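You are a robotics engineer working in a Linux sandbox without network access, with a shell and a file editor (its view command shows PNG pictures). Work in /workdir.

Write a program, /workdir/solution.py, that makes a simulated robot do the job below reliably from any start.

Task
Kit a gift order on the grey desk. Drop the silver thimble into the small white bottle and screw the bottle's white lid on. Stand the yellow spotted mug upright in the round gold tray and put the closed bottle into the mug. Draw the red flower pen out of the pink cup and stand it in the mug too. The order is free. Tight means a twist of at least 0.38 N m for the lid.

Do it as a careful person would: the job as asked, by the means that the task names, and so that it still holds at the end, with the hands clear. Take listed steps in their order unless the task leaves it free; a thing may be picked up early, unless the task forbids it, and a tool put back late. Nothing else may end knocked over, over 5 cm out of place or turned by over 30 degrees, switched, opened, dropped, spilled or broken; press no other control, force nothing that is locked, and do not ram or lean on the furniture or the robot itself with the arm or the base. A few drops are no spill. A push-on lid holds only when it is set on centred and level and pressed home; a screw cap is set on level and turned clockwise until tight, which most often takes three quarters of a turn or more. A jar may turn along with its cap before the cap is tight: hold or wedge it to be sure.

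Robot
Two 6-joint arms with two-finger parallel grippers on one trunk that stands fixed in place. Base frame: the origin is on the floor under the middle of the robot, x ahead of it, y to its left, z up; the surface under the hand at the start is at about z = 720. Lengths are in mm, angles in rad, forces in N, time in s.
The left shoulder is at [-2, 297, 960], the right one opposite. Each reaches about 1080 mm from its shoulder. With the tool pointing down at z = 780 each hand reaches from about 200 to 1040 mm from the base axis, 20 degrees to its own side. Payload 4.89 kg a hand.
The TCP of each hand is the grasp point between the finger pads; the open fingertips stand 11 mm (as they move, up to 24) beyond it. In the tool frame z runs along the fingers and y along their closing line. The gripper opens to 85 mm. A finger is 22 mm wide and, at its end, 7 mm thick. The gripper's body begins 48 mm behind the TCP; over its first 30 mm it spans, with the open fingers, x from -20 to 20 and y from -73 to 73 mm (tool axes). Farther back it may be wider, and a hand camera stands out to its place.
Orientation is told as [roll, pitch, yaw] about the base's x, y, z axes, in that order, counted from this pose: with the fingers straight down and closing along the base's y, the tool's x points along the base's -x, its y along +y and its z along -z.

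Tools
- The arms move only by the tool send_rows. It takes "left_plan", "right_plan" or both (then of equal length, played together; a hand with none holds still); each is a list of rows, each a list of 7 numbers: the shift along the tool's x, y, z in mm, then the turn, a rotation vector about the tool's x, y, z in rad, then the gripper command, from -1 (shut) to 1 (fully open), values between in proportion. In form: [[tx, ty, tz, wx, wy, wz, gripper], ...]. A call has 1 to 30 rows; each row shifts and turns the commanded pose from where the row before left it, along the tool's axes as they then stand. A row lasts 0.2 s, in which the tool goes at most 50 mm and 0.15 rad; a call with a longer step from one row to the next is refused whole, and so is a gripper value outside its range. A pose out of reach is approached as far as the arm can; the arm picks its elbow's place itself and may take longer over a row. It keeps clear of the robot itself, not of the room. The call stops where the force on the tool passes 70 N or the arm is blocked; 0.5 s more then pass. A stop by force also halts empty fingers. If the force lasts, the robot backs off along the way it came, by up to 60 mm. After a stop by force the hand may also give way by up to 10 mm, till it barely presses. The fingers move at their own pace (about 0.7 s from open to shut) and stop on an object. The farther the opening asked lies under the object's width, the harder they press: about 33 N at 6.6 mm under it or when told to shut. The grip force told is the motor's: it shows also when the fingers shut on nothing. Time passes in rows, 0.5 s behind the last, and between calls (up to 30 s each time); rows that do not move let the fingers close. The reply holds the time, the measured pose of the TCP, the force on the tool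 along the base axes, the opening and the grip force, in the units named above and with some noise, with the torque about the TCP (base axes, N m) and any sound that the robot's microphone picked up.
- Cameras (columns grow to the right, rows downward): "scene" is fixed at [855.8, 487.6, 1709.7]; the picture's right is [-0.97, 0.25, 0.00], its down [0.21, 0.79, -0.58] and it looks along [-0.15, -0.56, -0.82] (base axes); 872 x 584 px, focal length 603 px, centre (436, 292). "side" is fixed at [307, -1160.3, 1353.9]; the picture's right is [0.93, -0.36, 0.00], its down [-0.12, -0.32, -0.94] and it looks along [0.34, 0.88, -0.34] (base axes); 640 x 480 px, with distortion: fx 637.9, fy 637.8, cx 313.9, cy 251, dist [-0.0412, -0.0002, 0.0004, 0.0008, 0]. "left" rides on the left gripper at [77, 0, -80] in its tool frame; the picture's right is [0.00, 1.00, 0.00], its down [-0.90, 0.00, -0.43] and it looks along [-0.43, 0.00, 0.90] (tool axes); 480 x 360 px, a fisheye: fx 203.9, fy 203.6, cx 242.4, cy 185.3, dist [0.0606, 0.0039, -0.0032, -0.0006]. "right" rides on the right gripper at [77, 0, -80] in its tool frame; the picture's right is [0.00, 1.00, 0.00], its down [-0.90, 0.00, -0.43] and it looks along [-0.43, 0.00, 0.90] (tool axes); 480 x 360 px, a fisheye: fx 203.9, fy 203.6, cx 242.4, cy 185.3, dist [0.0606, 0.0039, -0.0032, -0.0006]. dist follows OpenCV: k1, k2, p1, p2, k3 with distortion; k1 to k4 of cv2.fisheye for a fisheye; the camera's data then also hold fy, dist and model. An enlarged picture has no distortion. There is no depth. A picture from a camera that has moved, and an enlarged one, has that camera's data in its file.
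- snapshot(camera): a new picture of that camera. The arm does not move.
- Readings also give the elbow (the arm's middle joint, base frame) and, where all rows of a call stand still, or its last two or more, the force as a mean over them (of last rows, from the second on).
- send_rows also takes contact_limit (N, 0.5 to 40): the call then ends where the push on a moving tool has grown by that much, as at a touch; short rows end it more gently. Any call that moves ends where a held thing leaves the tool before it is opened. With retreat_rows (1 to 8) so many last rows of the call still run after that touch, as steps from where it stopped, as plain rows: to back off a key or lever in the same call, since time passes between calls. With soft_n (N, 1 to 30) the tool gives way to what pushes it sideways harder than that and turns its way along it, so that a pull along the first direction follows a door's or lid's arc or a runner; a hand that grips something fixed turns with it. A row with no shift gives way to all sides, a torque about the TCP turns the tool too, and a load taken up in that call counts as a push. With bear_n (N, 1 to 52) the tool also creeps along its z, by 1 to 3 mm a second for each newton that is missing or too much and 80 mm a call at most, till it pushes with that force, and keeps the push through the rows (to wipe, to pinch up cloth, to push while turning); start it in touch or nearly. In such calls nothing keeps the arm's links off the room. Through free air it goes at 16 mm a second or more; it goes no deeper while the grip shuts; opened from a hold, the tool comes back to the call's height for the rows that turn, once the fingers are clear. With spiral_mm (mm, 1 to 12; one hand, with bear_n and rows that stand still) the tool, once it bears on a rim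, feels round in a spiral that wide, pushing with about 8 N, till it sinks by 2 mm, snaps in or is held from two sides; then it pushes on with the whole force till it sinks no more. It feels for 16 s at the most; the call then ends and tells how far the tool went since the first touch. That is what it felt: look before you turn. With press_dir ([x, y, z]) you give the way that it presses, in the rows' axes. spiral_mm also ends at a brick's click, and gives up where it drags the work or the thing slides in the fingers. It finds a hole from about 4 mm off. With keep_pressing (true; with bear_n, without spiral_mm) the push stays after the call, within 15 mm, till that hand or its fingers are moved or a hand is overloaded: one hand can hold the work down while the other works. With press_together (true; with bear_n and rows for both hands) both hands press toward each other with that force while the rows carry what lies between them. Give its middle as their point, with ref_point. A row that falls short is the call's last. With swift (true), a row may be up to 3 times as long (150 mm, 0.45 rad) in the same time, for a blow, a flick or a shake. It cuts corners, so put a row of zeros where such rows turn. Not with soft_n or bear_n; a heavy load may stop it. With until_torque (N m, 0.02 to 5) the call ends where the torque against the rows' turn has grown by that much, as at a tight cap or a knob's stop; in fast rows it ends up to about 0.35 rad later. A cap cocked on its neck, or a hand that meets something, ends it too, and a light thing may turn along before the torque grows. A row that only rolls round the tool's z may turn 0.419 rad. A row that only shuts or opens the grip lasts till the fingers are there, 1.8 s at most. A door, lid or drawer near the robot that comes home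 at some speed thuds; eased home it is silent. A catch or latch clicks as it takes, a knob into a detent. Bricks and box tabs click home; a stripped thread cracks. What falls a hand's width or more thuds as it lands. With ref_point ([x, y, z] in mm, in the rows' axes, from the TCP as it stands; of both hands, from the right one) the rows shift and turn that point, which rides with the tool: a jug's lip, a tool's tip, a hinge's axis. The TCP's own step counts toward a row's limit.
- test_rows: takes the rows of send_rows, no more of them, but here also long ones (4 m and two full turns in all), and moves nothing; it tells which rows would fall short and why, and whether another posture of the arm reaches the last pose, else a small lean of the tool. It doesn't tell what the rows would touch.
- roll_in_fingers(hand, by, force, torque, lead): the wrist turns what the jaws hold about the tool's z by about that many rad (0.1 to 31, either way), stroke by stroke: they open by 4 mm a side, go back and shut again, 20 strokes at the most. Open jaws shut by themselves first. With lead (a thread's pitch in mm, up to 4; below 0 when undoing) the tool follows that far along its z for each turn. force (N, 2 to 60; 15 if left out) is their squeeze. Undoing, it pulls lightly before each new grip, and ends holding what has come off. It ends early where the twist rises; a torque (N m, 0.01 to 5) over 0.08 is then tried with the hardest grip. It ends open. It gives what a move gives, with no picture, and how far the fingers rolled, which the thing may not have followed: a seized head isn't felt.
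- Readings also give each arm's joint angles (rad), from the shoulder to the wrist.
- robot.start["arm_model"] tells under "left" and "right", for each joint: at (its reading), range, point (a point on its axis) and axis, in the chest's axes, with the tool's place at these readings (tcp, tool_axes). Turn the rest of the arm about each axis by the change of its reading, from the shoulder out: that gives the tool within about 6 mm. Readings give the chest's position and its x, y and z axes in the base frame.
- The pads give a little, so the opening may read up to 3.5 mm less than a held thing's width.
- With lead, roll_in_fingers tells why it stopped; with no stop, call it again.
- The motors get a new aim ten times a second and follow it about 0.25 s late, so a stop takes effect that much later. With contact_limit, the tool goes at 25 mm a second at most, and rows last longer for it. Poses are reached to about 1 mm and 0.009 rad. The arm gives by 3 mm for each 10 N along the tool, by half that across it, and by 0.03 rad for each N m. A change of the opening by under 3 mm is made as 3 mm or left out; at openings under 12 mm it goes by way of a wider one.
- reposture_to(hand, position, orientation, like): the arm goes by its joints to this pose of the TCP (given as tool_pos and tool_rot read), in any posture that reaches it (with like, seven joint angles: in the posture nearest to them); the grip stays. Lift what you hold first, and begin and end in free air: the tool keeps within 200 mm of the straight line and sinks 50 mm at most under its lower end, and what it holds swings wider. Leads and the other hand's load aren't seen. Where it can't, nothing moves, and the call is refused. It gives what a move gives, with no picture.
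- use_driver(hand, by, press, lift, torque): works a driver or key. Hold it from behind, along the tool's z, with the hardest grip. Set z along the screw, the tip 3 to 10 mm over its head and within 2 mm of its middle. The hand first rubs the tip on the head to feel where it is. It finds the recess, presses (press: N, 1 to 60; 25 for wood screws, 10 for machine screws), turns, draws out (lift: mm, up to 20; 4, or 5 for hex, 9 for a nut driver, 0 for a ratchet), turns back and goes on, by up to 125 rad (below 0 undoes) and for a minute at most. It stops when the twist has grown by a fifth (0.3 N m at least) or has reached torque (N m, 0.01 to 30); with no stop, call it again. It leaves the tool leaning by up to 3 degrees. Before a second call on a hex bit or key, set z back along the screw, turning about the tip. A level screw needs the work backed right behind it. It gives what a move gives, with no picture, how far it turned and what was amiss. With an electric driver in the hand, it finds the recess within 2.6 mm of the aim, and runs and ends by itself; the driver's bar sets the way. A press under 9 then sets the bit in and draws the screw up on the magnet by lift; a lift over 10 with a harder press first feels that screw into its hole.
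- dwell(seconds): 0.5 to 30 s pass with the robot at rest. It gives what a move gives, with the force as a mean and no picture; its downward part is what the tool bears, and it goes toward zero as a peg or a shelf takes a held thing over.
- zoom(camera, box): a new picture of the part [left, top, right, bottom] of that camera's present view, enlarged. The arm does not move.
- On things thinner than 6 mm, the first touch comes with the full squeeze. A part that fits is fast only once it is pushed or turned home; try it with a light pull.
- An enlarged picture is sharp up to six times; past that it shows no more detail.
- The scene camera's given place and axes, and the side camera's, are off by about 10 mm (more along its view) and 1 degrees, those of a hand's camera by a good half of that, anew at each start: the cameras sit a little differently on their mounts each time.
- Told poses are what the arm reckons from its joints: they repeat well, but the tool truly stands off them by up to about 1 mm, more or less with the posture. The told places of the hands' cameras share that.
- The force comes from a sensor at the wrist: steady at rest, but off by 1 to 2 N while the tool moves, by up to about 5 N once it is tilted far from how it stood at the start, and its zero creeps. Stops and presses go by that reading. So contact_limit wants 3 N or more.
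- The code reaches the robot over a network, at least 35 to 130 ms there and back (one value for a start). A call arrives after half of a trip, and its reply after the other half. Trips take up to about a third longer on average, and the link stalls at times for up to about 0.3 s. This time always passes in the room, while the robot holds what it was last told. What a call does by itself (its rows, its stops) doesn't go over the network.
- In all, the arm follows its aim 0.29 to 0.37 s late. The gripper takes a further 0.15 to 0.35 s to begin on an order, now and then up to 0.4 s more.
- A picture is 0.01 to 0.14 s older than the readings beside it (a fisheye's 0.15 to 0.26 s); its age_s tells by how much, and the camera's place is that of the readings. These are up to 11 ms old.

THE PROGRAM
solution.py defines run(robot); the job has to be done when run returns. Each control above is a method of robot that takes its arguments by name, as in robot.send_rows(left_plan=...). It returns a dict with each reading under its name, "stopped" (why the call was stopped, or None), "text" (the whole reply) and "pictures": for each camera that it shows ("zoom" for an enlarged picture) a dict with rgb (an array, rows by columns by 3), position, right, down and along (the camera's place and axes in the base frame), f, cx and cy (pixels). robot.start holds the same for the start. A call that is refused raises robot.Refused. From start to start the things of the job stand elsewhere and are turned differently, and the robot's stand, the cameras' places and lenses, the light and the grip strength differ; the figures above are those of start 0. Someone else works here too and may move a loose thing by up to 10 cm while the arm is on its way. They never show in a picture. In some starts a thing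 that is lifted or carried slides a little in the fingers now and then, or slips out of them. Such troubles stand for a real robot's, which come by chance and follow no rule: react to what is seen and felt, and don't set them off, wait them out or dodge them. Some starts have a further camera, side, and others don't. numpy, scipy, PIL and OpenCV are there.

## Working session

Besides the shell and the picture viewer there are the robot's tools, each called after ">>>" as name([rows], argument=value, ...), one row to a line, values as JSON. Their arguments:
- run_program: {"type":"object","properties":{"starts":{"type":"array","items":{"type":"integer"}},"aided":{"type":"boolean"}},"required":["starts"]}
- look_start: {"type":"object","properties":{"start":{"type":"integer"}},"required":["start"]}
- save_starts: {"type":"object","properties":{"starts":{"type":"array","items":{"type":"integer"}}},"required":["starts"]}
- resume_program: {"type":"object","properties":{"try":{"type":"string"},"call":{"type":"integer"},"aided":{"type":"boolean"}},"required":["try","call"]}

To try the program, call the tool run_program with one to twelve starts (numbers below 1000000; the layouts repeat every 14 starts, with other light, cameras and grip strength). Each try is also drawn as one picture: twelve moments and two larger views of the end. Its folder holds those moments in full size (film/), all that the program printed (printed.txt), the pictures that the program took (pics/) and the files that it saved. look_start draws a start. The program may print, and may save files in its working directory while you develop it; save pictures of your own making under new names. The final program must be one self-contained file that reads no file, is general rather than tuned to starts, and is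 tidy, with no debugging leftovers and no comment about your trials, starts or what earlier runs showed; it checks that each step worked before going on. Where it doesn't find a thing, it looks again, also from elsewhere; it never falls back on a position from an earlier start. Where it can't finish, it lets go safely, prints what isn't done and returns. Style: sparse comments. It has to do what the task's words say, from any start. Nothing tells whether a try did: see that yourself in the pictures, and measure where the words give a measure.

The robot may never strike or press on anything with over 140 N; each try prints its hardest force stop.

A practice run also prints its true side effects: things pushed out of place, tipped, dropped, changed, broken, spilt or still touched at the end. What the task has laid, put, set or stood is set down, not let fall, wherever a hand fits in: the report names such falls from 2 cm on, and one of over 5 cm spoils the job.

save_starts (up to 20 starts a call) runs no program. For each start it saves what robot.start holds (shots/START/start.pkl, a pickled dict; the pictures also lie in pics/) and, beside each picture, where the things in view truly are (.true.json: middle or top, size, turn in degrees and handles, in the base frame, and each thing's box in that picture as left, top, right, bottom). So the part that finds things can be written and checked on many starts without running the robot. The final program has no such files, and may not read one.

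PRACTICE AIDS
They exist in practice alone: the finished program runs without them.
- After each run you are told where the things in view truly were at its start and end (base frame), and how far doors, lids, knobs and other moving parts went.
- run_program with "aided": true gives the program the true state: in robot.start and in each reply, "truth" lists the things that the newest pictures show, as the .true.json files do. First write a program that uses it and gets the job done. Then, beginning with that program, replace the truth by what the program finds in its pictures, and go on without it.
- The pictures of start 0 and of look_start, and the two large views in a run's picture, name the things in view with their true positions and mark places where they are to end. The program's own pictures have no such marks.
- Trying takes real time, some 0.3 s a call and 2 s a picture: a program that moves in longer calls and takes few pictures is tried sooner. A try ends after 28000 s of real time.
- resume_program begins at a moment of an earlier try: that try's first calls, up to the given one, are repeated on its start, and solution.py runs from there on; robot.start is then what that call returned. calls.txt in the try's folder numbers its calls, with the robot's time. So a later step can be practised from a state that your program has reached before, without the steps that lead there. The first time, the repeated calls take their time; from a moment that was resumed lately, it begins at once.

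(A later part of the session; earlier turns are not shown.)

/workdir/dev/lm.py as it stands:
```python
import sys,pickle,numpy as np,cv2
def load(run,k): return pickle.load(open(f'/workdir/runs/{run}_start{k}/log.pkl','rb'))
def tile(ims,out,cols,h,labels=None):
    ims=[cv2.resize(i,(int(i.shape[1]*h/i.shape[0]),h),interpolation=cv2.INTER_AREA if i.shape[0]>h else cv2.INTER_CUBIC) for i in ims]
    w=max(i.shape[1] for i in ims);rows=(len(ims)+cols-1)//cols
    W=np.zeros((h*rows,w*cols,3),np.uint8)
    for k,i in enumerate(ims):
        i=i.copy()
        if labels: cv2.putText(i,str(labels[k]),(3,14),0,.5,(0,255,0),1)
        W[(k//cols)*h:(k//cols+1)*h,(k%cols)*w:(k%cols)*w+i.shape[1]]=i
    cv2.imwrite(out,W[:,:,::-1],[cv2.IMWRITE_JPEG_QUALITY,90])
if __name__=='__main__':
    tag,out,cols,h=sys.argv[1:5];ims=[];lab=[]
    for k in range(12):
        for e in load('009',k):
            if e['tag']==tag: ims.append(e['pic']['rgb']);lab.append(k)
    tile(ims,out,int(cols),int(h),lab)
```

>>> run_program(starts=[114,115,116,117,118,119,120,121,122,123,124,125])

```text
start 114: the program ran to its end; ended at 614 s after 376 calls; force stops 0; side effects: none; picture: runs/067_start114/film.png
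truly, at the start (base frame, mm): thimble middle [612.0, -104.0, 751.0], turned 69.0 degrees; calcium bottle middle [630.0, -167.0, 775.0], turned 120.0 degrees; mug middle [895.0, -258.0, 795.0], turned -45.0 degrees; coin dish middle [869.0, 103.0, 752.0], turned 153.0 degrees; flower pen middle [874.0, -458.0, 830.0], turned -22.0 degrees; scanner lid middle [577.0, -637.0, 880.0], turned to -0.0 degrees (shut 0.0, open 65.0); printer ink door middle [456.0, -569.0, 813.0], turned to -0.0 degrees (shut 0.0, open 85.0); ink cartridge middle [488.0, -601.0, 804.0], turned -135.0 degrees; memo pad middle [767.0, -342.0, 758.0], turned -33.0 degrees; memo pad middle [764.0, -339.0, 746.0], turned -45.0 degrees; printer middle [548.0, -661.0, 854.0], turned -135.0 degrees; pen cup middle [902.0, -463.0, 795.0], turned -45.0 degrees; printer power key middle [374.0, -730.0, 872.0], slid to -0.0 (shut 0.0, open 2.0)
truly, at the end (base frame, mm): thimble middle [872.0, 109.0, 765.0], turned 82.0 degrees; calcium bottle middle [869.0, 111.0, 785.0], turned 111.0 degrees; mug middle [878.0, 94.0, 801.0], turned -48.0 degrees; coin dish middle [869.0, 103.0, 752.0], turned 153.0 degrees; flower pen middle [886.0, 88.0, 838.0], turned 66.0 degrees; printer ink door middle [456.0, -569.0, 813.0], turned to -0.0 degrees (shut 0.0, open 85.0); scanner lid middle [577.0, -637.0, 880.0], turned to -0.0 degrees (shut 0.0, open 65.0); ink cartridge middle [488.0, -601.0, 804.0], turned -135.0 degrees; printer power key middle [374.0, -730.0, 872.0], slid to -0.0 (shut 0.0, open 2.0); printer middle [548.0, -661.0, 854.0], turned -135.0 degrees; printer copy key middle [398.0, -754.0, 872.0], slid to -0.0 (shut 0.0, open 2.0); memo pad middle [767.0, -342.0, 758.0], turned -33.0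 degrees; memo pad middle [764.0, -339.0, 746.0], turned -45.0 degrees; printer scan key middle [423.0, -779.0, 872.0], slid to -0.0 (shut 0.0, open 2.0)
truly, parts that move: scanner lid turns from 0 (shut) to 65 (open) degrees: -0 at the start, -0 to -0 on the way, -0 at the end; printer ink door turns from 0 (shut) to 85 (open) degrees: -0 at the start, -0 to -0 on the way, -0 at the end; printer power key slides from 0 (shut) to 2 (open) mm: -0 at the start, -0 to -0 on the way, -0 at the end; monitor power key slides from 0 (shut) to 2 (open) mm: -0 at the start, -0 to -0 on the way, -0 at the end; printer copy key slides from 0 (shut) to 2 (open) mm: -0 at the start, -0 to -0 on the way, -0 at the end; printer scan key slides from 0 (shut) to 2 (open) mm: -0 at the start, -0 to -0 on the way, -0 at the end; top desk drawer slides from 0 (shut) to 336 (open) mm: 0 at the start, 0 to 0 on the way, 0 at the end; keyboard tray slides from 0 (shut) to 250 (open) mm: 0 at the start, 0 to 0 on the way, 0 at the end
The gift order is kitted.

start 115: the program ran to its end; ended at 611 s after 382 calls; force stops 0; side effects: none; picture: runs/067_start115/film.png
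truly, at the start (base frame, mm): thimble middle [558.0, -168.0, 751.0], turned 45.0 degrees; calcium bottle middle [776.0, -147.0, 775.0], turned 136.0 degrees; mug middle [833.0, -244.0, 795.0], turned 133.0 degrees; coin dish middle [905.0, 106.0, 752.0], turned -165.0 degrees; flower pen middle [873.0, -459.0, 830.0], turned -22.0 degrees; printer ink door middle [456.0, -569.0, 813.0], turned to -0.0 degrees (shut 0.0, open 85.0); scanner lid middle [577.0, -637.0, 880.0], turned to -0.0 degrees (shut 0.0, open 65.0); ink cartridge middle [488.0, -601.0, 804.0], turned -135.0 degrees; memo pad middle [767.0, -342.0, 758.0], turned -33.0 degrees; lid middle [707.0, -71.0, 747.0], turned -45.0 degrees; memo pad middle [764.0, -339.0, 746.0], turned -45.0 degrees
truly, at the end (base frame, mm): thimble middle [905.0, 110.0, 765.0], turned 41.0 degrees; calcium bottle middle [905.0, 113.0, 785.0], turned 133.0 degrees; mug middle [894.0, 120.0, 801.0], turned 130.0 degrees; coin dish middle [905.0, 106.0, 752.0], turned -165.0 degrees; flower pen middle [926.0, 92.0, 839.0], turned 68.0 degrees; printer ink door middle [456.0, -569.0, 813.0], turned to -0.0 degrees (shut 0.0, open 85.0); scanner lid middle [577.0, -637.0, 880.0], turned to -0.0 degrees (shut 0.0, open 65.0); ink cartridge middle [488.0, -601.0, 804.0], turned -135.0 degrees; printer power key middle [373.0, -730.0, 872.0], slid to -0.0 (shut 0.0, open 2.0); printer middle [548.0, -661.0, 854.0], turned -135.0 degrees; printer copy key middle [398.0, -754.0, 872.0], slid to -0.0 (shut 0.0, open 2.0); memo pad middle [767.0, -342.0, 758.0], turned -33.0 degrees; memo pad middle [764.0, -339.0, 746.0], turned -45.0 degrees; printer scan key middle [423.0, -779.0, 872.0], slid to -0.0 (shut 0.0, open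 2.0)
truly, parts that move: printer ink door turns from 0 (shut) to 85 (open) degrees: -0 at the start, -0 to -0 on the way, -0 at the end; scanner lid turns from 0 (shut) to 65 (open) degrees: -0 at the start, -0 to -0 on the way, -0 at the end; monitor power key slides from 0 (shut) to 2 (open) mm: -0 at the start, -0 to -0 on the way, -0 at the end; printer power key slides from 0 (shut) to 2 (open) mm: -0 at the start, -0 to -0 on the way, -0 at the end; printer copy key slides from 0 (shut) to 2 (open) mm: -0 at the start, -0 to -0 on the way, -0 at the end; printer scan key slides from 0 (shut) to 2 (open) mm: -0 at the start, -0 to -0 on the way, -0 at the end; top desk drawer slides from 0 (shut) to 336 (open) mm: 0 at the start, 0 to 0 on the way, 0 at the end; keyboard tray slides from 0 (shut) to 250 (open) mm: 0 at the start, 0 to 0 on the way, 0 at the end
The gift order is kitted.

start 116: the program ran to its end; ended at 632 s after 382 calls; force stops 0; side effects: none; picture: runs/067_start116/film.png
truly, at the start (base frame, mm): thimble middle [694.0, -143.0, 751.0], turned -46.0 degrees; calcium bottle middle [706.0, -270.0, 775.0], turned -144.0 degrees; mug middle [895.0, -259.0, 795.0], turned -45.0 degrees; coin dish middle [803.0, 44.0, 752.0], turned -160.0 degrees; flower pen middle [873.0, -459.0, 830.0], turned -22.0 degrees; scanner lid middle [577.0, -637.0, 880.0], turned to -0.0 degrees (shut 0.0, open 65.0); printer ink door middle [456.0, -569.0, 813.0], turned to -0.0 degrees (shut 0.0, open 85.0); ink cartridge middle [488.0, -601.0, 804.0], turned -135.0 degrees; printer middle [548.0, -661.0, 854.0], turned -135.0 degrees; memo pad middle [767.0, -342.0, 758.0], turned -33.0 degrees; printer power key middle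 [373.0, -730.0, 872.0], slid to -0.0 (shut 0.0, open 2.0); memo pad middle [764.0, -339.0, 746.0], turned -45.0 degrees; printer copy key middle [398.0, -754.0, 872.0], slid to -0.0 (shut 0.0, open 2.0); printer scan key middle [423.0, -779.0, 872.0], slid to -0.0 (shut 0.0, open 2.0); pen cup middle [902.0, -464.0, 795.0], turned -45.0 degrees
truly, at the end (base frame, mm): thimble middle [801.0, 46.0, 762.0], turned -109.0 degrees; calcium bottle middle [803.0, 49.0, 785.0], turned -146.0 degrees; mug middle [815.0, 35.0, 801.0], turned -45.0 degrees; coin dish middle [803.0, 44.0, 752.0], turned -160.0 degrees; flower pen middle [822.0, 26.0, 840.0], turned 65.0 degrees; printer ink door middle [456.0, -569.0, 813.0], turned to -0.0 degrees (shut 0.0, open 85.0); scanner lid middle [577.0, -637.0, 880.0], turned to -0.0 degrees (shut 0.0, open 65.0); ink cartridge middle [488.0, -601.0, 804.0], turned -135.0 degrees; printer power key middle [373.0, -730.0, 872.0], slid to -0.0 (shut 0.0, open 2.0); printer middle [548.0, -661.0, 854.0], turned -135.0 degrees; printer copy key middle [398.0, -754.0, 872.0], slid to -0.0 (shut 0.0, open 2.0); memo pad middle [767.0, -342.0, 758.0], turned -33.0 degrees; memo pad middle [764.0, -339.0, 746.0], turned -45.0 degrees; printer scan key middle [423.0, -779.0, 872.0], slid to -0.0 (shut 0.0, open 2.0)
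truly, parts that move: scanner lid turns from 0 (shut) to 65 (open) degrees: -0 at the start, -0 to -0 on the way, -0 at the end; printer ink door turns from 0 (shut) to 85 (open) degrees: -0 at the start, -0 to -0 on the way, -0 at the end; printer power key slides from 0 (shut) to 2 (open) mm: -0 at the start, -0 to -0 on the way, -0 at the end; printer copy key slides from 0 (shut) to 2 (open) mm: -0 at the start, -0 to -0 on the way, -0 at the end; printer scan key slides from 0 (shut) to 2 (open) mm: -0 at the start, -0 to -0 on the way, -0 at the end; monitor power key slides from 0 (shut) to 2 (open) mm: -0 at the start, -0 to -0 on the way, -0 at the end; top desk drawer slides from 0 (shut) to 336 (open) mm: 0 at the start, 0 to 0 on the way, 0 at the end; keyboard tray slides from 0 (shut) to 250 (open) mm: 0 at the start, 0 to 0 on the way, 0 at the end
The gift order is kitted.

start 117: the program ran to its end; ended at 597 s after 366 calls; force stops 0; side effects: none; picture: runs/067_start117/film.png
truly, at the start (base frame, mm): thimble middle [696.0, -177.0, 751.0], turned 18.0 degrees; calcium bottle middle [850.0, -116.0, 775.0], turned 83.0 degrees; mug middle [966.0, -259.0, 795.0], turned -45.0 degrees; coin dish middle [957.0, 125.0, 752.0], turned 8.0 degrees; flower pen middle [944.0, -459.0, 830.0], turned -22.0 degrees
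truly, at the end (base frame, mm): thimble middle [959.0, 131.0, 765.0], turned -4.0 degrees; calcium bottle middle [956.0, 130.0, 785.0], turned 80.0 degrees; mug middle [966.0, 114.0, 801.0], turned -48.0 degrees; coin dish middle [957.0, 125.0, 752.0], turned 8.0 degrees; flower pen middle [972.0, 104.0, 839.0], turned 59.0 degrees; printer ink door middle [526.0, -569.0, 813.0], turned to -0.0 degrees (shut 0.0, open 85.0); ink cartridge middle [559.0, -601.0, 804.0], turned -135.0 degrees; scanner lid middle [648.0, -637.0, 880.0], turned to -0.0 degrees (shut 0.0, open 65.0); printer power key middle [444.0, -730.0, 872.0], slid to -0.0 (shut 0.0, open 2.0); printer copy key middle [469.0, -754.0, 872.0], slid to -0.0 (shut 0.0, open 2.0); printer middle [618.0, -661.0, 854.0], turned -135.0 degrees; printer scan key middle [494.0, -779.0, 872.0], slid to -0.0 (shut 0.0, open 2.0)
truly, parts that move: monitor power key slides from 0 (shut) to 2 (open) mm: -0 at the start, -0 to -0 on the way, -0 at the end; printer ink door turns from 0 (shut) to 85 (open) degrees: -0 at the start, -0 to -0 on the way, -0 at the end; scanner lid turns from 0 (shut) to 65 (open) degrees: -0 at the start, -0 to -0 on the way, -0 at the end; printer power key slides from 0 (shut) to 2 (open) mm: -0 at the start, -0 to -0 on the way, -0 at the end; printer copy key slides from 0 (shut) to 2 (open) mm: -0 at the start, -0 to -0 on the way, -0 at the end; printer scan key slides from 0 (shut) to 2 (open) mm: -0 at the start, -0 to -0 on the way, -0 at the end; top desk drawer slides from 0 (shut) to 336 (open) mm: 0 at the start, 0 to 0 on the way, 0 at the end; keyboard tray slides from 0 (shut) to 250 (open) mm: 0 at the start, 0 to 0 on the way, 0 at the end
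The gift order is kitted.

start 118: the program ran to its end; ended at 599 s after 387 calls; force stops 0; side effects: none; picture: runs/067_start118/film.png
truly, at the start (base frame, mm): thimble middle [785.0, -141.0, 751.0], turned 17.0 degrees; calcium bottle middle [513.0, -129.0, 775.0], turned -93.0 degrees; mug middle [895.0, -258.0, 795.0], turned -45.0 degrees; coin dish middle [928.0, 74.0, 752.0], turned -133.0 degrees; flower pen middle [874.0, -458.0, 830.0], turned -22.0 degrees; scanner lid middle [577.0, -637.0, 880.0], turned to -0.0 degrees (shut 0.0, open 65.0); printer ink door middle [456.0, -569.0, 813.0], turned to -0.0 degrees (shut 0.0, open 85.0); memo pad middle [767.0, -342.0, 758.0], turned -33.0 degrees; ink cartridge middle [488.0, -601.0, 804.0], turned -135.0 degrees; memo pad middle [764.0, -339.0, 746.0], turned -45.0 degrees; lid middle [707.0, -70.0, 747.0], turned -45.0 degrees; printer middle [548.0, -661.0, 854.0], turned -135.0 degrees; pen cup middle [902.0, -463.0, 795.0], turned -45.0 degrees
truly, at the end (base frame, mm): thimble middle [926.0, 75.0, 765.0], turned 20.0 degrees; calcium bottle middle [927.0, 81.0, 785.0], turned -96.0 degrees; mug middle [936.0, 65.0, 801.0], turned -48.0 degrees; coin dish middle [928.0, 74.0, 752.0], turned -133.0 degrees; flower pen middle [940.0, 53.0, 839.0], turned 54.0 degrees; printer ink door middle [456.0, -569.0, 813.0], turned to -0.0 degrees (shut 0.0, open 85.0); scanner lid middle [577.0, -637.0, 880.0], turned to -0.0 degrees (shut 0.0, open 65.0); ink cartridge middle [488.0, -601.0, 804.0], turned -135.0 degrees; printer power key middle [374.0, -730.0, 872.0], slid to -0.0 (shut 0.0, open 2.0); printer middle [548.0, -661.0, 854.0], turned -135.0 degrees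; printer copy key middle [398.0, -754.0, 872.0], slid to -0.0 (shut 0.0, open 2.0); memo pad middle [767.0, -342.0, 758.0], turned -33.0 degrees; memo pad middle [764.0, -339.0, 746.0], turned -45.0 degrees; printer scan key middle [423.0, -779.0, 872.0], slid to -0.0 (shut 0.0, open 2.0)
truly, parts that move: scanner lid turns from 0 (shut) to 65 (open) degrees: -0 at the start, -0 to -0 on the way, -0 at the end; printer ink door turns from 0 (shut) to 85 (open) degrees: -0 at the start, -0 to -0 on the way, -0 at the end; printer power key slides from 0 (shut) to 2 (open) mm: -0 at the start, -0 to -0 on the way, -0 at the end; printer copy key slides from 0 (shut) to 2 (open) mm: -0 at the start, -0 to -0 on the way, -0 at the end; printer scan key slides from 0 (shut) to 2 (open) mm: -0 at the start, -0 to -0 on the way, -0 at the end; monitor power key slides from 0 (shut) to 2 (open) mm: -0 at the start, -0 to -0 on the way, -0 at the end; top desk drawer slides from 0 (shut) to 336 (open) mm: 0 at the start, 0 to 0 on the way, 0 at the end; keyboard tray slides from 0 (shut) to 250 (open) mm: 0 at the start, 0 to 0 on the way, 0 at the end
The gift order is kitted.

start 119: the program ran to its end; ended at 585 s after 380 calls; force stops 0; side effects: none; picture: runs/067_start119/film.png
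truly, at the start (base frame, mm): thimble middle [750.0, -218.0, 751.0], turned -69.0 degrees; calcium bottle middle [745.0, -135.0, 775.0], turned 169.0 degrees; mug middle [895.0, -258.0, 795.0], turned -45.0 degrees; coin dish middle [931.0, 107.0, 752.0], turned 129.0 degrees; flower pen middle [874.0, -458.0, 830.0], turned -22.0 degrees; scanner lid middle [577.0, -637.0, 880.0], turned to -0.0 degrees (shut 0.0, open 65.0); printer ink door middle [456.0, -569.0, 813.0], turned to -0.0 degrees (shut 0.0, open 85.0); ink cartridge middle [488.0, -601.0, 804.0], turned -135.0 degrees; memo pad middle [767.0, -342.0, 758.0], turned -33.0 degrees; memo pad middle [764.0, -339.0, 746.0], turned -45.0 degrees; printer middle [548.0, -661.0, 854.0], turned -135.0 degrees; printer power key middle [374.0, -730.0, 872.0], slid to -0.0 (shut 0.0, open 2.0); printer copy key middle [398.0, -754.0, 872.0], slid to -0.0 (shut 0.0, open 2.0); pen cup middle [902.0, -463.0, 795.0], turned -45.0 degrees; lid middle [707.0, -70.0, 747.0], turned -45.0 degrees
truly, at the end (base frame, mm): thimble middle [934.0, 114.0, 765.0], turned -79.0 degrees; calcium bottle middle [930.0, 116.0, 785.0], turned 164.0 degrees; mug middle [940.0, 99.0, 801.0], turned -47.0 degrees; coin dish middle [931.0, 107.0, 752.0], turned 129.0 degrees; flower pen middle [947.0, 93.0, 838.0], turned 48.0 degrees; printer ink door middle [456.0, -569.0, 813.0], turned to -0.0 degrees (shut 0.0, open 85.0); scanner lid middle [577.0, -637.0, 880.0], turned to -0.0 degrees (shut 0.0, open 65.0); ink cartridge middle [488.0, -601.0, 804.0], turned -135.0 degrees; printer power key middle [374.0, -730.0, 872.0], slid to -0.0 (shut 0.0, open 2.0); printer middle [548.0, -661.0, 854.0], turned -135.0 degrees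; printer copy key middle [398.0, -754.0, 872.0], slid to -0.0 (shut 0.0, open 2.0); memo pad middle [767.0, -342.0, 758.0], turned -33.0 degrees; memo pad middle [764.0, -339.0, 746.0], turned -45.0 degrees; printer scan key middle [423.0, -779.0, 872.0], slid to -0.0 (shut 0.0, open 2.0)
truly, parts that move: scanner lid turns from 0 (shut) to 65 (open) degrees: -0 at the start, -0 to -0 on the way, -0 at the end; printer ink door turns from 0 (shut) to 85 (open) degrees: -0 at the start, -0 to -0 on the way, -0 at the end; printer power key slides from 0 (shut) to 2 (open) mm: -0 at the start, -0 to -0 on the way, -0 at the end; printer copy key slides from 0 (shut) to 2 (open) mm: -0 at the start, -0 to -0 on the way, -0 at the end; printer scan key slides from 0 (shut) to 2 (open) mm: -0 at the start, -0 to -0 on the way, -0 at the end; monitor power key slides from 0 (shut) to 2 (open) mm: -0 at the start, -0 to -0 on the way, -0 at the end; top desk drawer slides from 0 (shut) to 336 (open) mm: 0 at the start, 0 to 0 on the way, 0 at the end; keyboard tray slides from 0 (shut) to 250 (open) mm: 0 at the start, 0 to 0 on the way, 0 at the end
The gift order is kitted.

start 120: the program ran to its end; ended at 614 s after 357 calls; force stops 0; side effects: none; picture: runs/067_start120/film.png
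truly, at the start (base frame, mm): thimble middle [562.0, -165.0, 751.0], turned 91.0 degrees; calcium bottle middle [670.0, -273.0, 775.0], turned 85.0 degrees; mug middle [860.0, -294.0, 795.0], turned -45.0 degrees; coin dish middle [870.0, 31.0, 752.0], turned 138.0 degrees; flower pen middle [838.0, -494.0, 830.0], turned -22.0 degrees; scanner lid middle [542.0, -672.0, 880.0], turned to -0.0 degrees (shut 0.0, open 65.0); printer ink door middle [421.0, -604.0, 813.0], turned to -0.0 degrees (shut 0.0, open 85.0); ink cartridge middle [453.0, -636.0, 804.0], turned -135.0 degrees; memo pad middle [731.0, -377.0, 758.0], turned -33.0 degrees; printer middle [513.0, -696.0, 854.0], turned -135.0 degrees; memo pad middle [728.0, -374.0, 746.0], turned -45.0 degrees; printer power key middle [338.0, -765.0, 872.0], slid to -0.0 (shut 0.0, open 2.0)
truly, at the end (base frame, mm): thimble middle [873.0, 39.0, 765.0], turned 95.0 degrees; calcium bottle middle [872.0, 38.0, 785.0], turned 83.0 degrees; mug middle [882.0, 23.0, 801.0], turned -47.0 degrees; coin dish middle [870.0, 31.0, 752.0], turned 138.0 degrees; flower pen middle [888.0, 11.0, 839.0], turned 87.0 degrees; printer ink door middle [421.0, -604.0, 813.0], turned to -0.0 degrees (shut 0.0, open 85.0); scanner lid middle [542.0, -672.0, 880.0], turned to -0.0 degrees (shut 0.0, open 65.0); ink cartridge middle [453.0, -636.0, 804.0], turned -135.0 degrees; memo pad middle [731.0, -377.0, 758.0], turned -33.0 degrees; memo pad middle [728.0, -374.0, 746.0], turned -45.0 degrees; printer middle [513.0, -696.0, 854.0], turned -135.0 degrees; printer power key middle [338.0, -765.0, 872.0], slid to -0.0 (shut 0.0, open 2.0)
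truly, parts that move: scanner lid turns from 0 (shut) to 65 (open) degrees: -0 at the start, -0 to -0 on the way, -0 at the end; printer ink door turns from 0 (shut) to 85 (open) degrees: -0 at the start, -0 to -0 on the way, -0 at the end; printer power key slides from 0 (shut) to 2 (open) mm: -0 at the start, -0 to -0 on the way, -0 at the end; monitor power key slides from 0 (shut) to 2 (open) mm: -0 at the start, -0 to -0 on the way, -0 at the end; keyboard tray slides from 0 (shut) to 250 (open) mm: 0 at the start, 0 to 0 on the way, 0 at the end; top desk drawer slides from 0 (shut) to 336 (open) mm: 0 at the start, 0 to 0 on the way, 0 at the end
The gift order is kitted.

start 121: the program ran to its end; ended at 588 s after 377 calls; force stops 0; side effects: none; picture: runs/067_start121/film.png
truly, at the start (base frame, mm): thimble middle [692.0, -307.0, 751.0], turned 67.0 degrees; calcium bottle middle [771.0, -210.0, 775.0], turned -136.0 degrees; mug middle [869.0, -292.0, 795.0], turned -40.0 degrees; coin dish middle [880.0, -25.0, 752.0], turned 92.0 degrees; flower pen middle [909.0, -494.0, 830.0], turned -22.0 degrees; scanner lid middle [612.0, -672.0, 880.0], turned to -0.0 degrees (shut 0.0, open 65.0); printer ink door middle [491.0, -604.0, 813.0], turned to -0.0 degrees (shut 0.0, open 85.0); ink cartridge middle [523.0, -636.0, 804.0], turned -135.0 degrees; memo pad middle [802.0, -378.0, 758.0], turned -33.0 degrees; memo pad middle [799.0, -375.0, 746.0], turned -45.0 degrees; printer middle [583.0, -696.0, 854.0], turned -135.0 degrees; pen cup middle [938.0, -499.0, 795.0], turned -45.0 degrees; lid middle [742.0, -106.0, 747.0], turned -45.0 degrees; printer power key middle [409.0, -765.0, 872.0], slid to -0.0 (shut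 0.0, open 2.0); printer copy key middle [433.0, -790.0, 872.0], slid to -0.0 (shut 0.0, open 2.0)
truly, at the end (base frame, mm): thimble middle [878.0, -24.0, 765.0], turned 58.0 degrees; calcium bottle middle [882.0, -20.0, 785.0], turned -137.0 degrees; mug middle [893.0, -34.0, 801.0], turned -36.0 degrees; coin dish middle [880.0, -25.0, 752.0], turned 92.0 degrees; flower pen middle [893.0, -48.0, 840.0], turned 74.0 degrees; printer ink door middle [491.0, -604.0, 813.0], turned to -0.0 degrees (shut 0.0, open 85.0); ink cartridge middle [523.0, -636.0, 804.0], turned -135.0 degrees; scanner lid middle [612.0, -672.0, 880.0], turned to -0.0 degrees (shut 0.0, open 65.0); printer power key middle [409.0, -765.0, 872.0], slid to -0.0 (shut 0.0, open 2.0); printer middle [583.0, -696.0, 854.0], turned -135.0 degrees; printer copy key middle [433.0, -790.0, 872.0], slid to -0.0 (shut 0.0, open 2.0); memo pad middle [802.0, -378.0, 758.0], turned -33.0 degrees
truly, parts that move: scanner lid turns from 0 (shut) to 65 (open) degrees: -0 at the start, -0 to -0 on the way, -0 at the end; printer ink door turns from 0 (shut) to 85 (open) degrees: -0 at the start, -0 to -0 on the way, -0 at the end; printer power key slides from 0 (shut) to 2 (open) mm: -0 at the start, -0 to -0 on the way, -0 at the end; printer copy key slides from 0 (shut) to 2 (open) mm: -0 at the start, -0 to -0 on the way, -0 at the end; monitor power key slides from 0 (shut) to 2 (open) mm: -0 at the start, -0 to -0 on the way, -0 at the end; top desk drawer slides from 0 (shut) to 336 (open) mm: 0 at the start, 0 to 0 on the way, 0 at the end; keyboard tray slides from 0 (shut) to 250 (open) mm: 0 at the start, 0 to 0 on the way, 0 at the end
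The gift order is kitted.

start 122: the program ran to its end; ended at 640 s after 398 calls; force stops 0; side effects: none; picture: runs/067_start122/film.png
truly, at the start (base frame, mm): thimble middle [644.0, -57.0, 751.0], turned 26.0 degrees; calcium bottle middle [661.0, -164.0, 775.0], turned 2.0 degrees; mug middle [931.0, -223.0, 795.0], turned -45.0 degrees; coin dish middle [864.0, 97.0, 752.0], turned -149.0 degrees; flower pen middle [909.0, -423.0, 830.0], turned -22.0 degrees; scanner lid middle [612.0, -601.0, 880.0], turned to -0.0 degrees (shut 0.0, open 65.0); printer ink door middle [491.0, -533.0, 813.0], turned to -0.0 degrees (shut 0.0, open 85.0); ink cartridge middle [523.0, -565.0, 804.0], turned -135.0 degrees; printer middle [583.0, -625.0, 854.0], turned -135.0 degrees; memo pad middle [802.0, -307.0, 758.0], turned -33.0 degrees; memo pad middle [799.0, -304.0, 746.0], turned -45.0 degrees; printer power key middle [409.0, -694.0, 872.0], slid to -0.0 (shut 0.0, open 2.0); printer copy key middle [434.0, -719.0, 872.0], slid to -0.0 (shut 0.0, open 2.0); printer scan key middle [459.0, -744.0, 872.0], slid to -0.0 (shut 0.0, open 2.0); pen cup middle [938.0, -428.0, 795.0], turned -45.0 degrees
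truly, at the end (base frame, mm): thimble middle [870.0, 108.0, 765.0], turned 57.0 degrees; calcium bottle middle [866.0, 105.0, 785.0], turned 5.0 degrees; mug middle [875.0, 89.0, 801.0], turned -47.0 degrees; coin dish middle [864.0, 97.0, 752.0], turned -149.0 degrees; flower pen middle [881.0, 80.0, 839.0], turned 72.0 degrees; printer ink door middle [491.0, -533.0, 813.0], turned to -0.0 degrees (shut 0.0, open 85.0); scanner lid middle [612.0, -601.0, 880.0], turned to -0.0 degrees (shut 0.0, open 65.0); ink cartridge middle [523.0, -565.0, 804.0], turned -135.0 degrees; printer power key middle [409.0, -694.0, 872.0], slid to -0.0 (shut 0.0, open 2.0); printer copy key middle [434.0, -719.0, 872.0], slid to -0.0 (shut 0.0, open 2.0); printer middle [583.0, -625.0, 854.0], turned -135.0 degrees; printer scan key middle [459.0, -744.0, 872.0], slid to -0.0 (shut 0.0, open 2.0)
truly, parts that move: scanner lid turns from 0 (shut) to 65 (open) degrees: -0 at the start, -0 to -0 on the way, -0 at the end; printer ink door turns from 0 (shut) to 85 (open) degrees: -0 at the start, -0 to -0 on the way, -0 at the end; printer power key slides from 0 (shut) to 2 (open) mm: -0 at the start, -0 to -0 on the way, -0 at the end; printer copy key slides from 0 (shut) to 2 (open) mm: -0 at the start, -0 to -0 on the way, -0 at the end; printer scan key slides from 0 (shut) to 2 (open) mm: -0 at the start, -0 to -0 on the way, -0 at the end; monitor power key slides from 0 (shut) to 2 (open) mm: -0 at the start, -0 to -0 on the way, -0 at the end; top desk drawer slides from 0 (shut) to 336 (open) mm: 0 at the start, 0 to 0 on the way, 0 at the end; keyboard tray slides from 0 (shut) to 250 (open) mm: 0 at the start, 0 to 0 on the way, 0 at the end
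The gift order is kitted.

start 123: the program ran to its end; ended at 619 s after 381 calls; force stops 0; side effects: none; picture: runs/067_start123/film.png
truly, at the start (base frame, mm): thimble middle [617.0, -73.0, 751.0], turned 22.0 degrees; calcium bottle middle [748.0, -138.0, 775.0], turned -130.0 degrees; mug middle [899.0, -241.0, 795.0], turned -41.0 degrees; coin dish middle [911.0, 5.0, 752.0], turned -84.0 degrees; flower pen middle [944.0, -458.0, 830.0], turned -22.0 degrees; lid middle [778.0, -70.0, 747.0], turned -45.0 degrees; printer ink door middle [527.0, -569.0, 813.0], turned to -0.0 degrees (shut 0.0, open 85.0)
truly, at the end (base frame, mm): thimble middle [915.0, 15.0, 762.0], turned 7.0 degrees; calcium bottle middle [911.0, 10.0, 785.0], turned -131.0 degrees; mug middle [923.0, -5.0, 801.0], turned -40.0 degrees; coin dish middle [911.0, 5.0, 752.0], turned -84.0 degrees; flower pen middle [930.0, -13.0, 839.0], turned 64.0 degrees; printer ink door middle [527.0, -569.0, 813.0], turned to -0.0 degrees (shut 0.0, open 85.0); ink cartridge middle [559.0, -601.0, 804.0], turned -135.0 degrees; scanner lid middle [648.0, -637.0, 880.0], turned to -0.0 degrees (shut 0.0, open 65.0); printer power key middle [444.0, -730.0, 872.0], slid to -0.0 (shut 0.0, open 2.0); printer copy key middle [469.0, -754.0, 872.0], slid to -0.0 (shut 0.0, open 2.0); printer middle [619.0, -661.0, 854.0], turned -135.0 degrees; printer scan key middle [494.0, -779.0, 872.0], slid to -0.0 (shut 0.0, open 2.0)
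truly, parts that move: printer ink door turns from 0 (shut) to 85 (open) degrees: -0 at the start, -0 to -0 on the way, -0 at the end; monitor power key slides from 0 (shut) to 2 (open) mm: -0 at the start, -0 to -0 on the way, -0 at the end; scanner lid turns from 0 (shut) to 65 (open) degrees: -0 at the start, -0 to -0 on the way, -0 at the end; printer power key slides from 0 (shut) to 2 (open) mm: -0 at the start, -0 to -0 on the way, -0 at the end; printer copy key slides from 0 (shut) to 2 (open) mm: -0 at the start, -0 to -0 on the way, -0 at the end; printer scan key slides from 0 (shut) to 2 (open) mm: -0 at the start, -0 to -0 on the way, -0 at the end; top desk drawer slides from 0 (shut) to 336 (open) mm: 0 at the start, 0 to 0 on the way, 0 at the end; keyboard tray slides from 0 (shut) to 250 (open) mm: 0 at the start, 0 to 0 on the way, 0 at the end
The gift order is kitted.

start 124: the program ran to its end; ended at 613 s after 373 calls; force stops 0; side effects: none; picture: runs/067_start124/film.png
truly, at the start (base frame, mm): thimble middle [503.0, -122.0, 751.0], turned 80.0 degrees; calcium bottle middle [772.0, -216.0, 775.0], turned -57.0 degrees; mug middle [895.0, -258.0, 795.0], turned -45.0 degrees; coin dish middle [900.0, 110.0, 752.0], turned -171.0 degrees; flower pen middle [874.0, -458.0, 830.0], turned -22.0 degrees; scanner lid middle [577.0, -637.0, 880.0], turned to -0.0 degrees (shut 0.0, open 65.0); printer ink door middle [456.0, -569.0, 813.0], turned to -0.0 degrees (shut 0.0, open 85.0); ink cartridge middle [488.0, -601.0, 804.0], turned -135.0 degrees; printer middle [548.0, -661.0, 854.0], turned -135.0 degrees; printer power key middle [374.0, -730.0, 872.0], slid to -0.0 (shut 0.0, open 2.0); printer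 copy key middle [398.0, -754.0, 872.0], slid to -0.0 (shut 0.0, open 2.0); printer scan key middle [423.0, -779.0, 872.0], slid to -0.0 (shut 0.0, open 2.0); memo pad middle [767.0, -342.0, 758.0], turned -33.0 degrees; memo pad middle [764.0, -339.0, 746.0], turned -45.0 degrees; lid middle [707.0, -70.0, 747.0], turned -45.0 degrees
truly, at the end (base frame, mm): thimble middle [902.0, 122.0, 765.0], turned 73.0 degrees; calcium bottle middle [902.0, 117.0, 785.0], turned -66.0 degrees; mug middle [914.0, 101.0, 801.0], turned -44.0 degrees; coin dish middle [900.0, 110.0, 752.0], turned -171.0 degrees; flower pen middle [922.0, 96.0, 838.0], turned 66.0 degrees; printer ink door middle [456.0, -569.0, 813.0], turned to -0.0 degrees (shut 0.0, open 85.0); scanner lid middle [577.0, -637.0, 880.0], turned to -0.0 degrees (shut 0.0, open 65.0); ink cartridge middle [488.0, -601.0, 804.0], turned -135.0 degrees; printer power key middle [374.0, -730.0, 872.0], slid to -0.0 (shut 0.0, open 2.0); printer middle [548.0, -661.0, 854.0], turned -135.0 degrees; printer copy key middle [398.0, -754.0, 872.0], slid to -0.0 (shut 0.0, open 2.0); memo pad middle [767.0, -342.0, 758.0], turned -33.0 degrees; memo pad middle [764.0, -339.0, 746.0], turned -45.0 degrees; printer scan key middle [423.0, -779.0, 872.0], slid to -0.0 (shut 0.0, open 2.0)
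truly, parts that move: scanner lid turns from 0 (shut) to 65 (open) degrees: -0 at the start, -0 to -0 on the way, -0 at the end; printer ink door turns from 0 (shut) to 85 (open) degrees: -0 at the start, -0 to -0 on the way, -0 at the end; printer power key slides from 0 (shut) to 2 (open) mm: -0 at the start, -0 to -0 on the way, -0 at the end; printer copy key slides from 0 (shut) to 2 (open) mm: -0 at the start, -0 to -0 on the way, -0 at the end; printer scan key slides from 0 (shut) to 2 (open) mm: -0 at the start, -0 to -0 on the way, -0 at the end; monitor power key slides from 0 (shut) to 2 (open) mm: -0 at the start, -0 to -0 on the way, -0 at the end; top desk drawer slides from 0 (shut) to 336 (open) mm: 0 at the start, 0 to 0 on the way, 0 at the end; keyboard tray slides from 0 (shut) to 250 (open) mm: 0 at the start, 0 to 0 on the way, 0 at the end
The gift order is kitted.

start 125: the program ran to its end; ended at 630 s after 388 calls; force stops 0; side effects: none; picture: runs/067_start125/film.png
truly, at the start (base frame, mm): thimble middle [510.0, -196.0, 751.0], turned -18.0 degrees; calcium bottle middle [603.0, -316.0, 775.0], turned -32.0 degrees; mug middle [860.0, -294.0, 795.0], turned -45.0 degrees; coin dish middle [792.0, -31.0, 752.0], turned -88.0 degrees; flower pen middle [838.0, -494.0, 830.0], turned -22.0 degrees; printer ink door middle [421.0, -604.0, 813.0], turned to -0.0 degrees (shut 0.0, open 85.0); scanner lid middle [542.0, -672.0, 880.0], turned to -0.0 degrees (shut 0.0, open 65.0); ink cartridge middle [453.0, -636.0, 804.0], turned -135.0 degrees; memo pad middle [731.0, -377.0, 758.0], turned -33.0 degrees; memo pad middle [728.0, -374.0, 746.0], turned -45.0 degrees; printer middle [513.0, -696.0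, 854.0], turned -135.0 degrees
truly, at the end (base frame, mm): thimble middle [789.0, -20.0, 765.0], turned -28.0 degrees; calcium bottle middle [791.0, -25.0, 785.0], turned -29.0 degrees; mug middle [804.0, -39.0, 801.0], turned -38.0 degrees; coin dish middle [792.0, -31.0, 752.0], turned -88.0 degrees; flower pen middle [811.0, -48.0, 839.0], turned 74.0 degrees; printer ink door middle [421.0, -604.0, 813.0], turned to -0.0 degrees (shut 0.0, open 85.0); scanner lid middle [542.0, -672.0, 880.0], turned to -0.0 degrees (shut 0.0, open 65.0); ink cartridge middle [453.0, -636.0, 804.0], turned -135.0 degrees; memo pad middle [731.0, -377.0, 758.0], turned -33.0 degrees; memo pad middle [728.0, -374.0, 746.0], turned -45.0 degrees; printer middle [513.0, -696.0, 854.0], turned -135.0 degrees; printer power key middle [338.0, -765.0, 872.0], slid to -0.0 (shut 0.0, open 2.0)
truly, parts that move: printer ink door turns from 0 (shut) to 85 (open) degrees: -0 at the start, -0 to -0 on the way, -0 at the end; scanner lid turns from 0 (shut) to 65 (open) degrees: -0 at the start, -0 to -0 on the way, -0 at the end; monitor power key slides from 0 (shut) to 2 (open) mm: -0 at the start, -0 to -0 on the way, -0 at the end; printer power key slides from 0 (shut) to 2 (open) mm: -0 at the start, -0 to -0 on the way, -0 at the end; keyboard tray slides from 0 (shut) to 250 (open) mm: 0 at the start, 0 to 0 on the way, 0 at the end; top desk drawer slides from 0 (shut) to 336 (open) mm: 0 at the start, 0 to 0 on the way, 0 at the end
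The gift order is kitted.
```

```bash
cd /workdir; ls runs/067_start114; head -c 1500 runs/067_start114/calls.txt; echo; for d in runs/067_start*; do echo "$d: $(cat $d/printed.txt | tr '\n' '|')"; done; ls runs/067_start114/film; ls runs/067_start114/pics | tail -5; grep -n "def tile" -A14 dev/lm.py
```

```text
calls.txt
film
film.png
pics
printed.txt
solution.py
1 2.6 s send_rows
2 4.0 s send_rows
3 5.3 s send_rows
4 6.7 s send_rows
5 9.4 s send_rows
6 10.8 s send_rows
7 10.8 s zoom
8 11.4 s zoom
9 13.8 s send_rows
10 15.2 s send_rows
11 16.6 s send_rows
12 16.6 s zoom
13 18.8 s send_rows
14 20.1 s send_rows
15 21.5 s send_rows
16 22.9 s send_rows
17 22.9 s zoom
18 26.6 s send_rows
19 28.0 s send_rows
20 28.1 s zoom
21 33.7 s send_rows
22 35.1 s send_rows
23 35.1 s zoom
24 38.7 s send_rows
25 40.0 s send_rows
26 40.1 s zoom
27 43.7 s send_rows
28 45.1 s send_rows
29 46.4 s send_rows
30 47.8 s send_rows
31 51.5 s send_rows
32 52.9 s send_rows
33 53.0 s zoom
34 55.0 s send_rows
35 56.4 s send_rows
36 57.7 s send_rows
37 59.1 s send_rows
38 59.2 s zoom
39 62.7 s send_rows
40 64.0 s send_rows
41 65.4 s send_rows
42 66.8 s send_rows
43 66.8 s zoom
44 72.5 s send_rows
45 73.9 s send_rows
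46 75.2 s send_rows
47 75.3 s zoom
48 78.9 s send_rows
49 80.2 s send_rows
50 80.3 s zoom
51 83.3 s send_rows
52 84.7 s send_rows
53 86.0 s send_rows
54 87.4 s send_rows
55 87.5 s zoom
56 87.7 s zoom
57 91.5 s send_rows
58 92.8 s send_rows
59 94.2 s send_rows
60 95.5 s send_rows
61 96.9 s send_rows
62 98.2 s send_rows
63 101.2 s send_rows
64 102.5 s send_rows
65 103.9 s send_rows
66 105.2 s send_rows
67 105.3 s snapshot
68 106.9 s send_rows
69 108.2 s send_rows
70 109.6 s send_rows
71 110.9 s send_rows
72 111.0 s zoom
73 111.5 s zoom
74 112.2 s zoom
75 112.5 s zoom
76 114.9 s send_rows
77 116.2 s send_rows
78 117.6 s send_rows
79 118.9 s send_rows
80 119.0
runs/067_start114: The gift order is kitted.|
runs/067_start115: The gift order is kitted.|
runs/067_start116: The gift order is kitted.|
runs/067_start117: The gift order is kitted.|
runs/067_start118: The gift order is kitted.|
runs/067_start119: The gift order is kitted.|
runs/067_start120: The gift order is kitted.|
runs/067_start121: The gift order is kitted.|
runs/067_start122: The gift order is kitted.|
runs/067_start123: The gift order is kitted.|
runs/067_start124: The gift order is kitted.|
runs/067_start125: The gift order is kitted.|
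00_0s.png
01_23s.png
02_58s.png
03_85s.png
04_108s.png
05_137s.png
06_193s.png
07_243s.png
08_304s.png
09_381s.png
10_531s.png
11_614s.png
414_zoom.png
417_zoom.json
417_zoom.png
420_zoom.json
420_zoom.png
3:def tile(ims,out,cols,h,labels=None):
4-    ims=[cv2.resize(i,(int(i.shape[1]*h/i.shape[0]),h),interpolation=cv2.INTER_AREA if i.shape[0]>h else cv2.INTER_CUBIC) for i in ims]
5-    w=max(i.shape[1] for i in ims);rows=(len(ims)+cols-1)//cols
6-    W=np.zeros((h*rows,w*cols,3),np.uint8)
7-    for k,i in enumerate(ims):
8-        i=i.copy()
9-        if labels: cv2.putText(i,str(labels[k]),(3,14),0,.5,(0,255,0),1)
10-        W[(k//cols)*h:(k//cols+1)*h,(k%cols)*w:(k%cols)*w+i.shape[1]]=i
11-    cv2.imwrite(out,W[:,:,::-1],[cv2.IMWRITE_JPEG_QUALITY,90])
12-if __name__=='__main__':
13-    tag,out,cols,h=sys.argv[1:5];ims=[];lab=[]
14-    for k in range(12):
15-        for e in load('009',k):
16-            if e['tag']==tag: ims.append(e['pic']['rgb']);lab.append(k)
17-    tile(ims,out,int(cols),int(h),lab)
```

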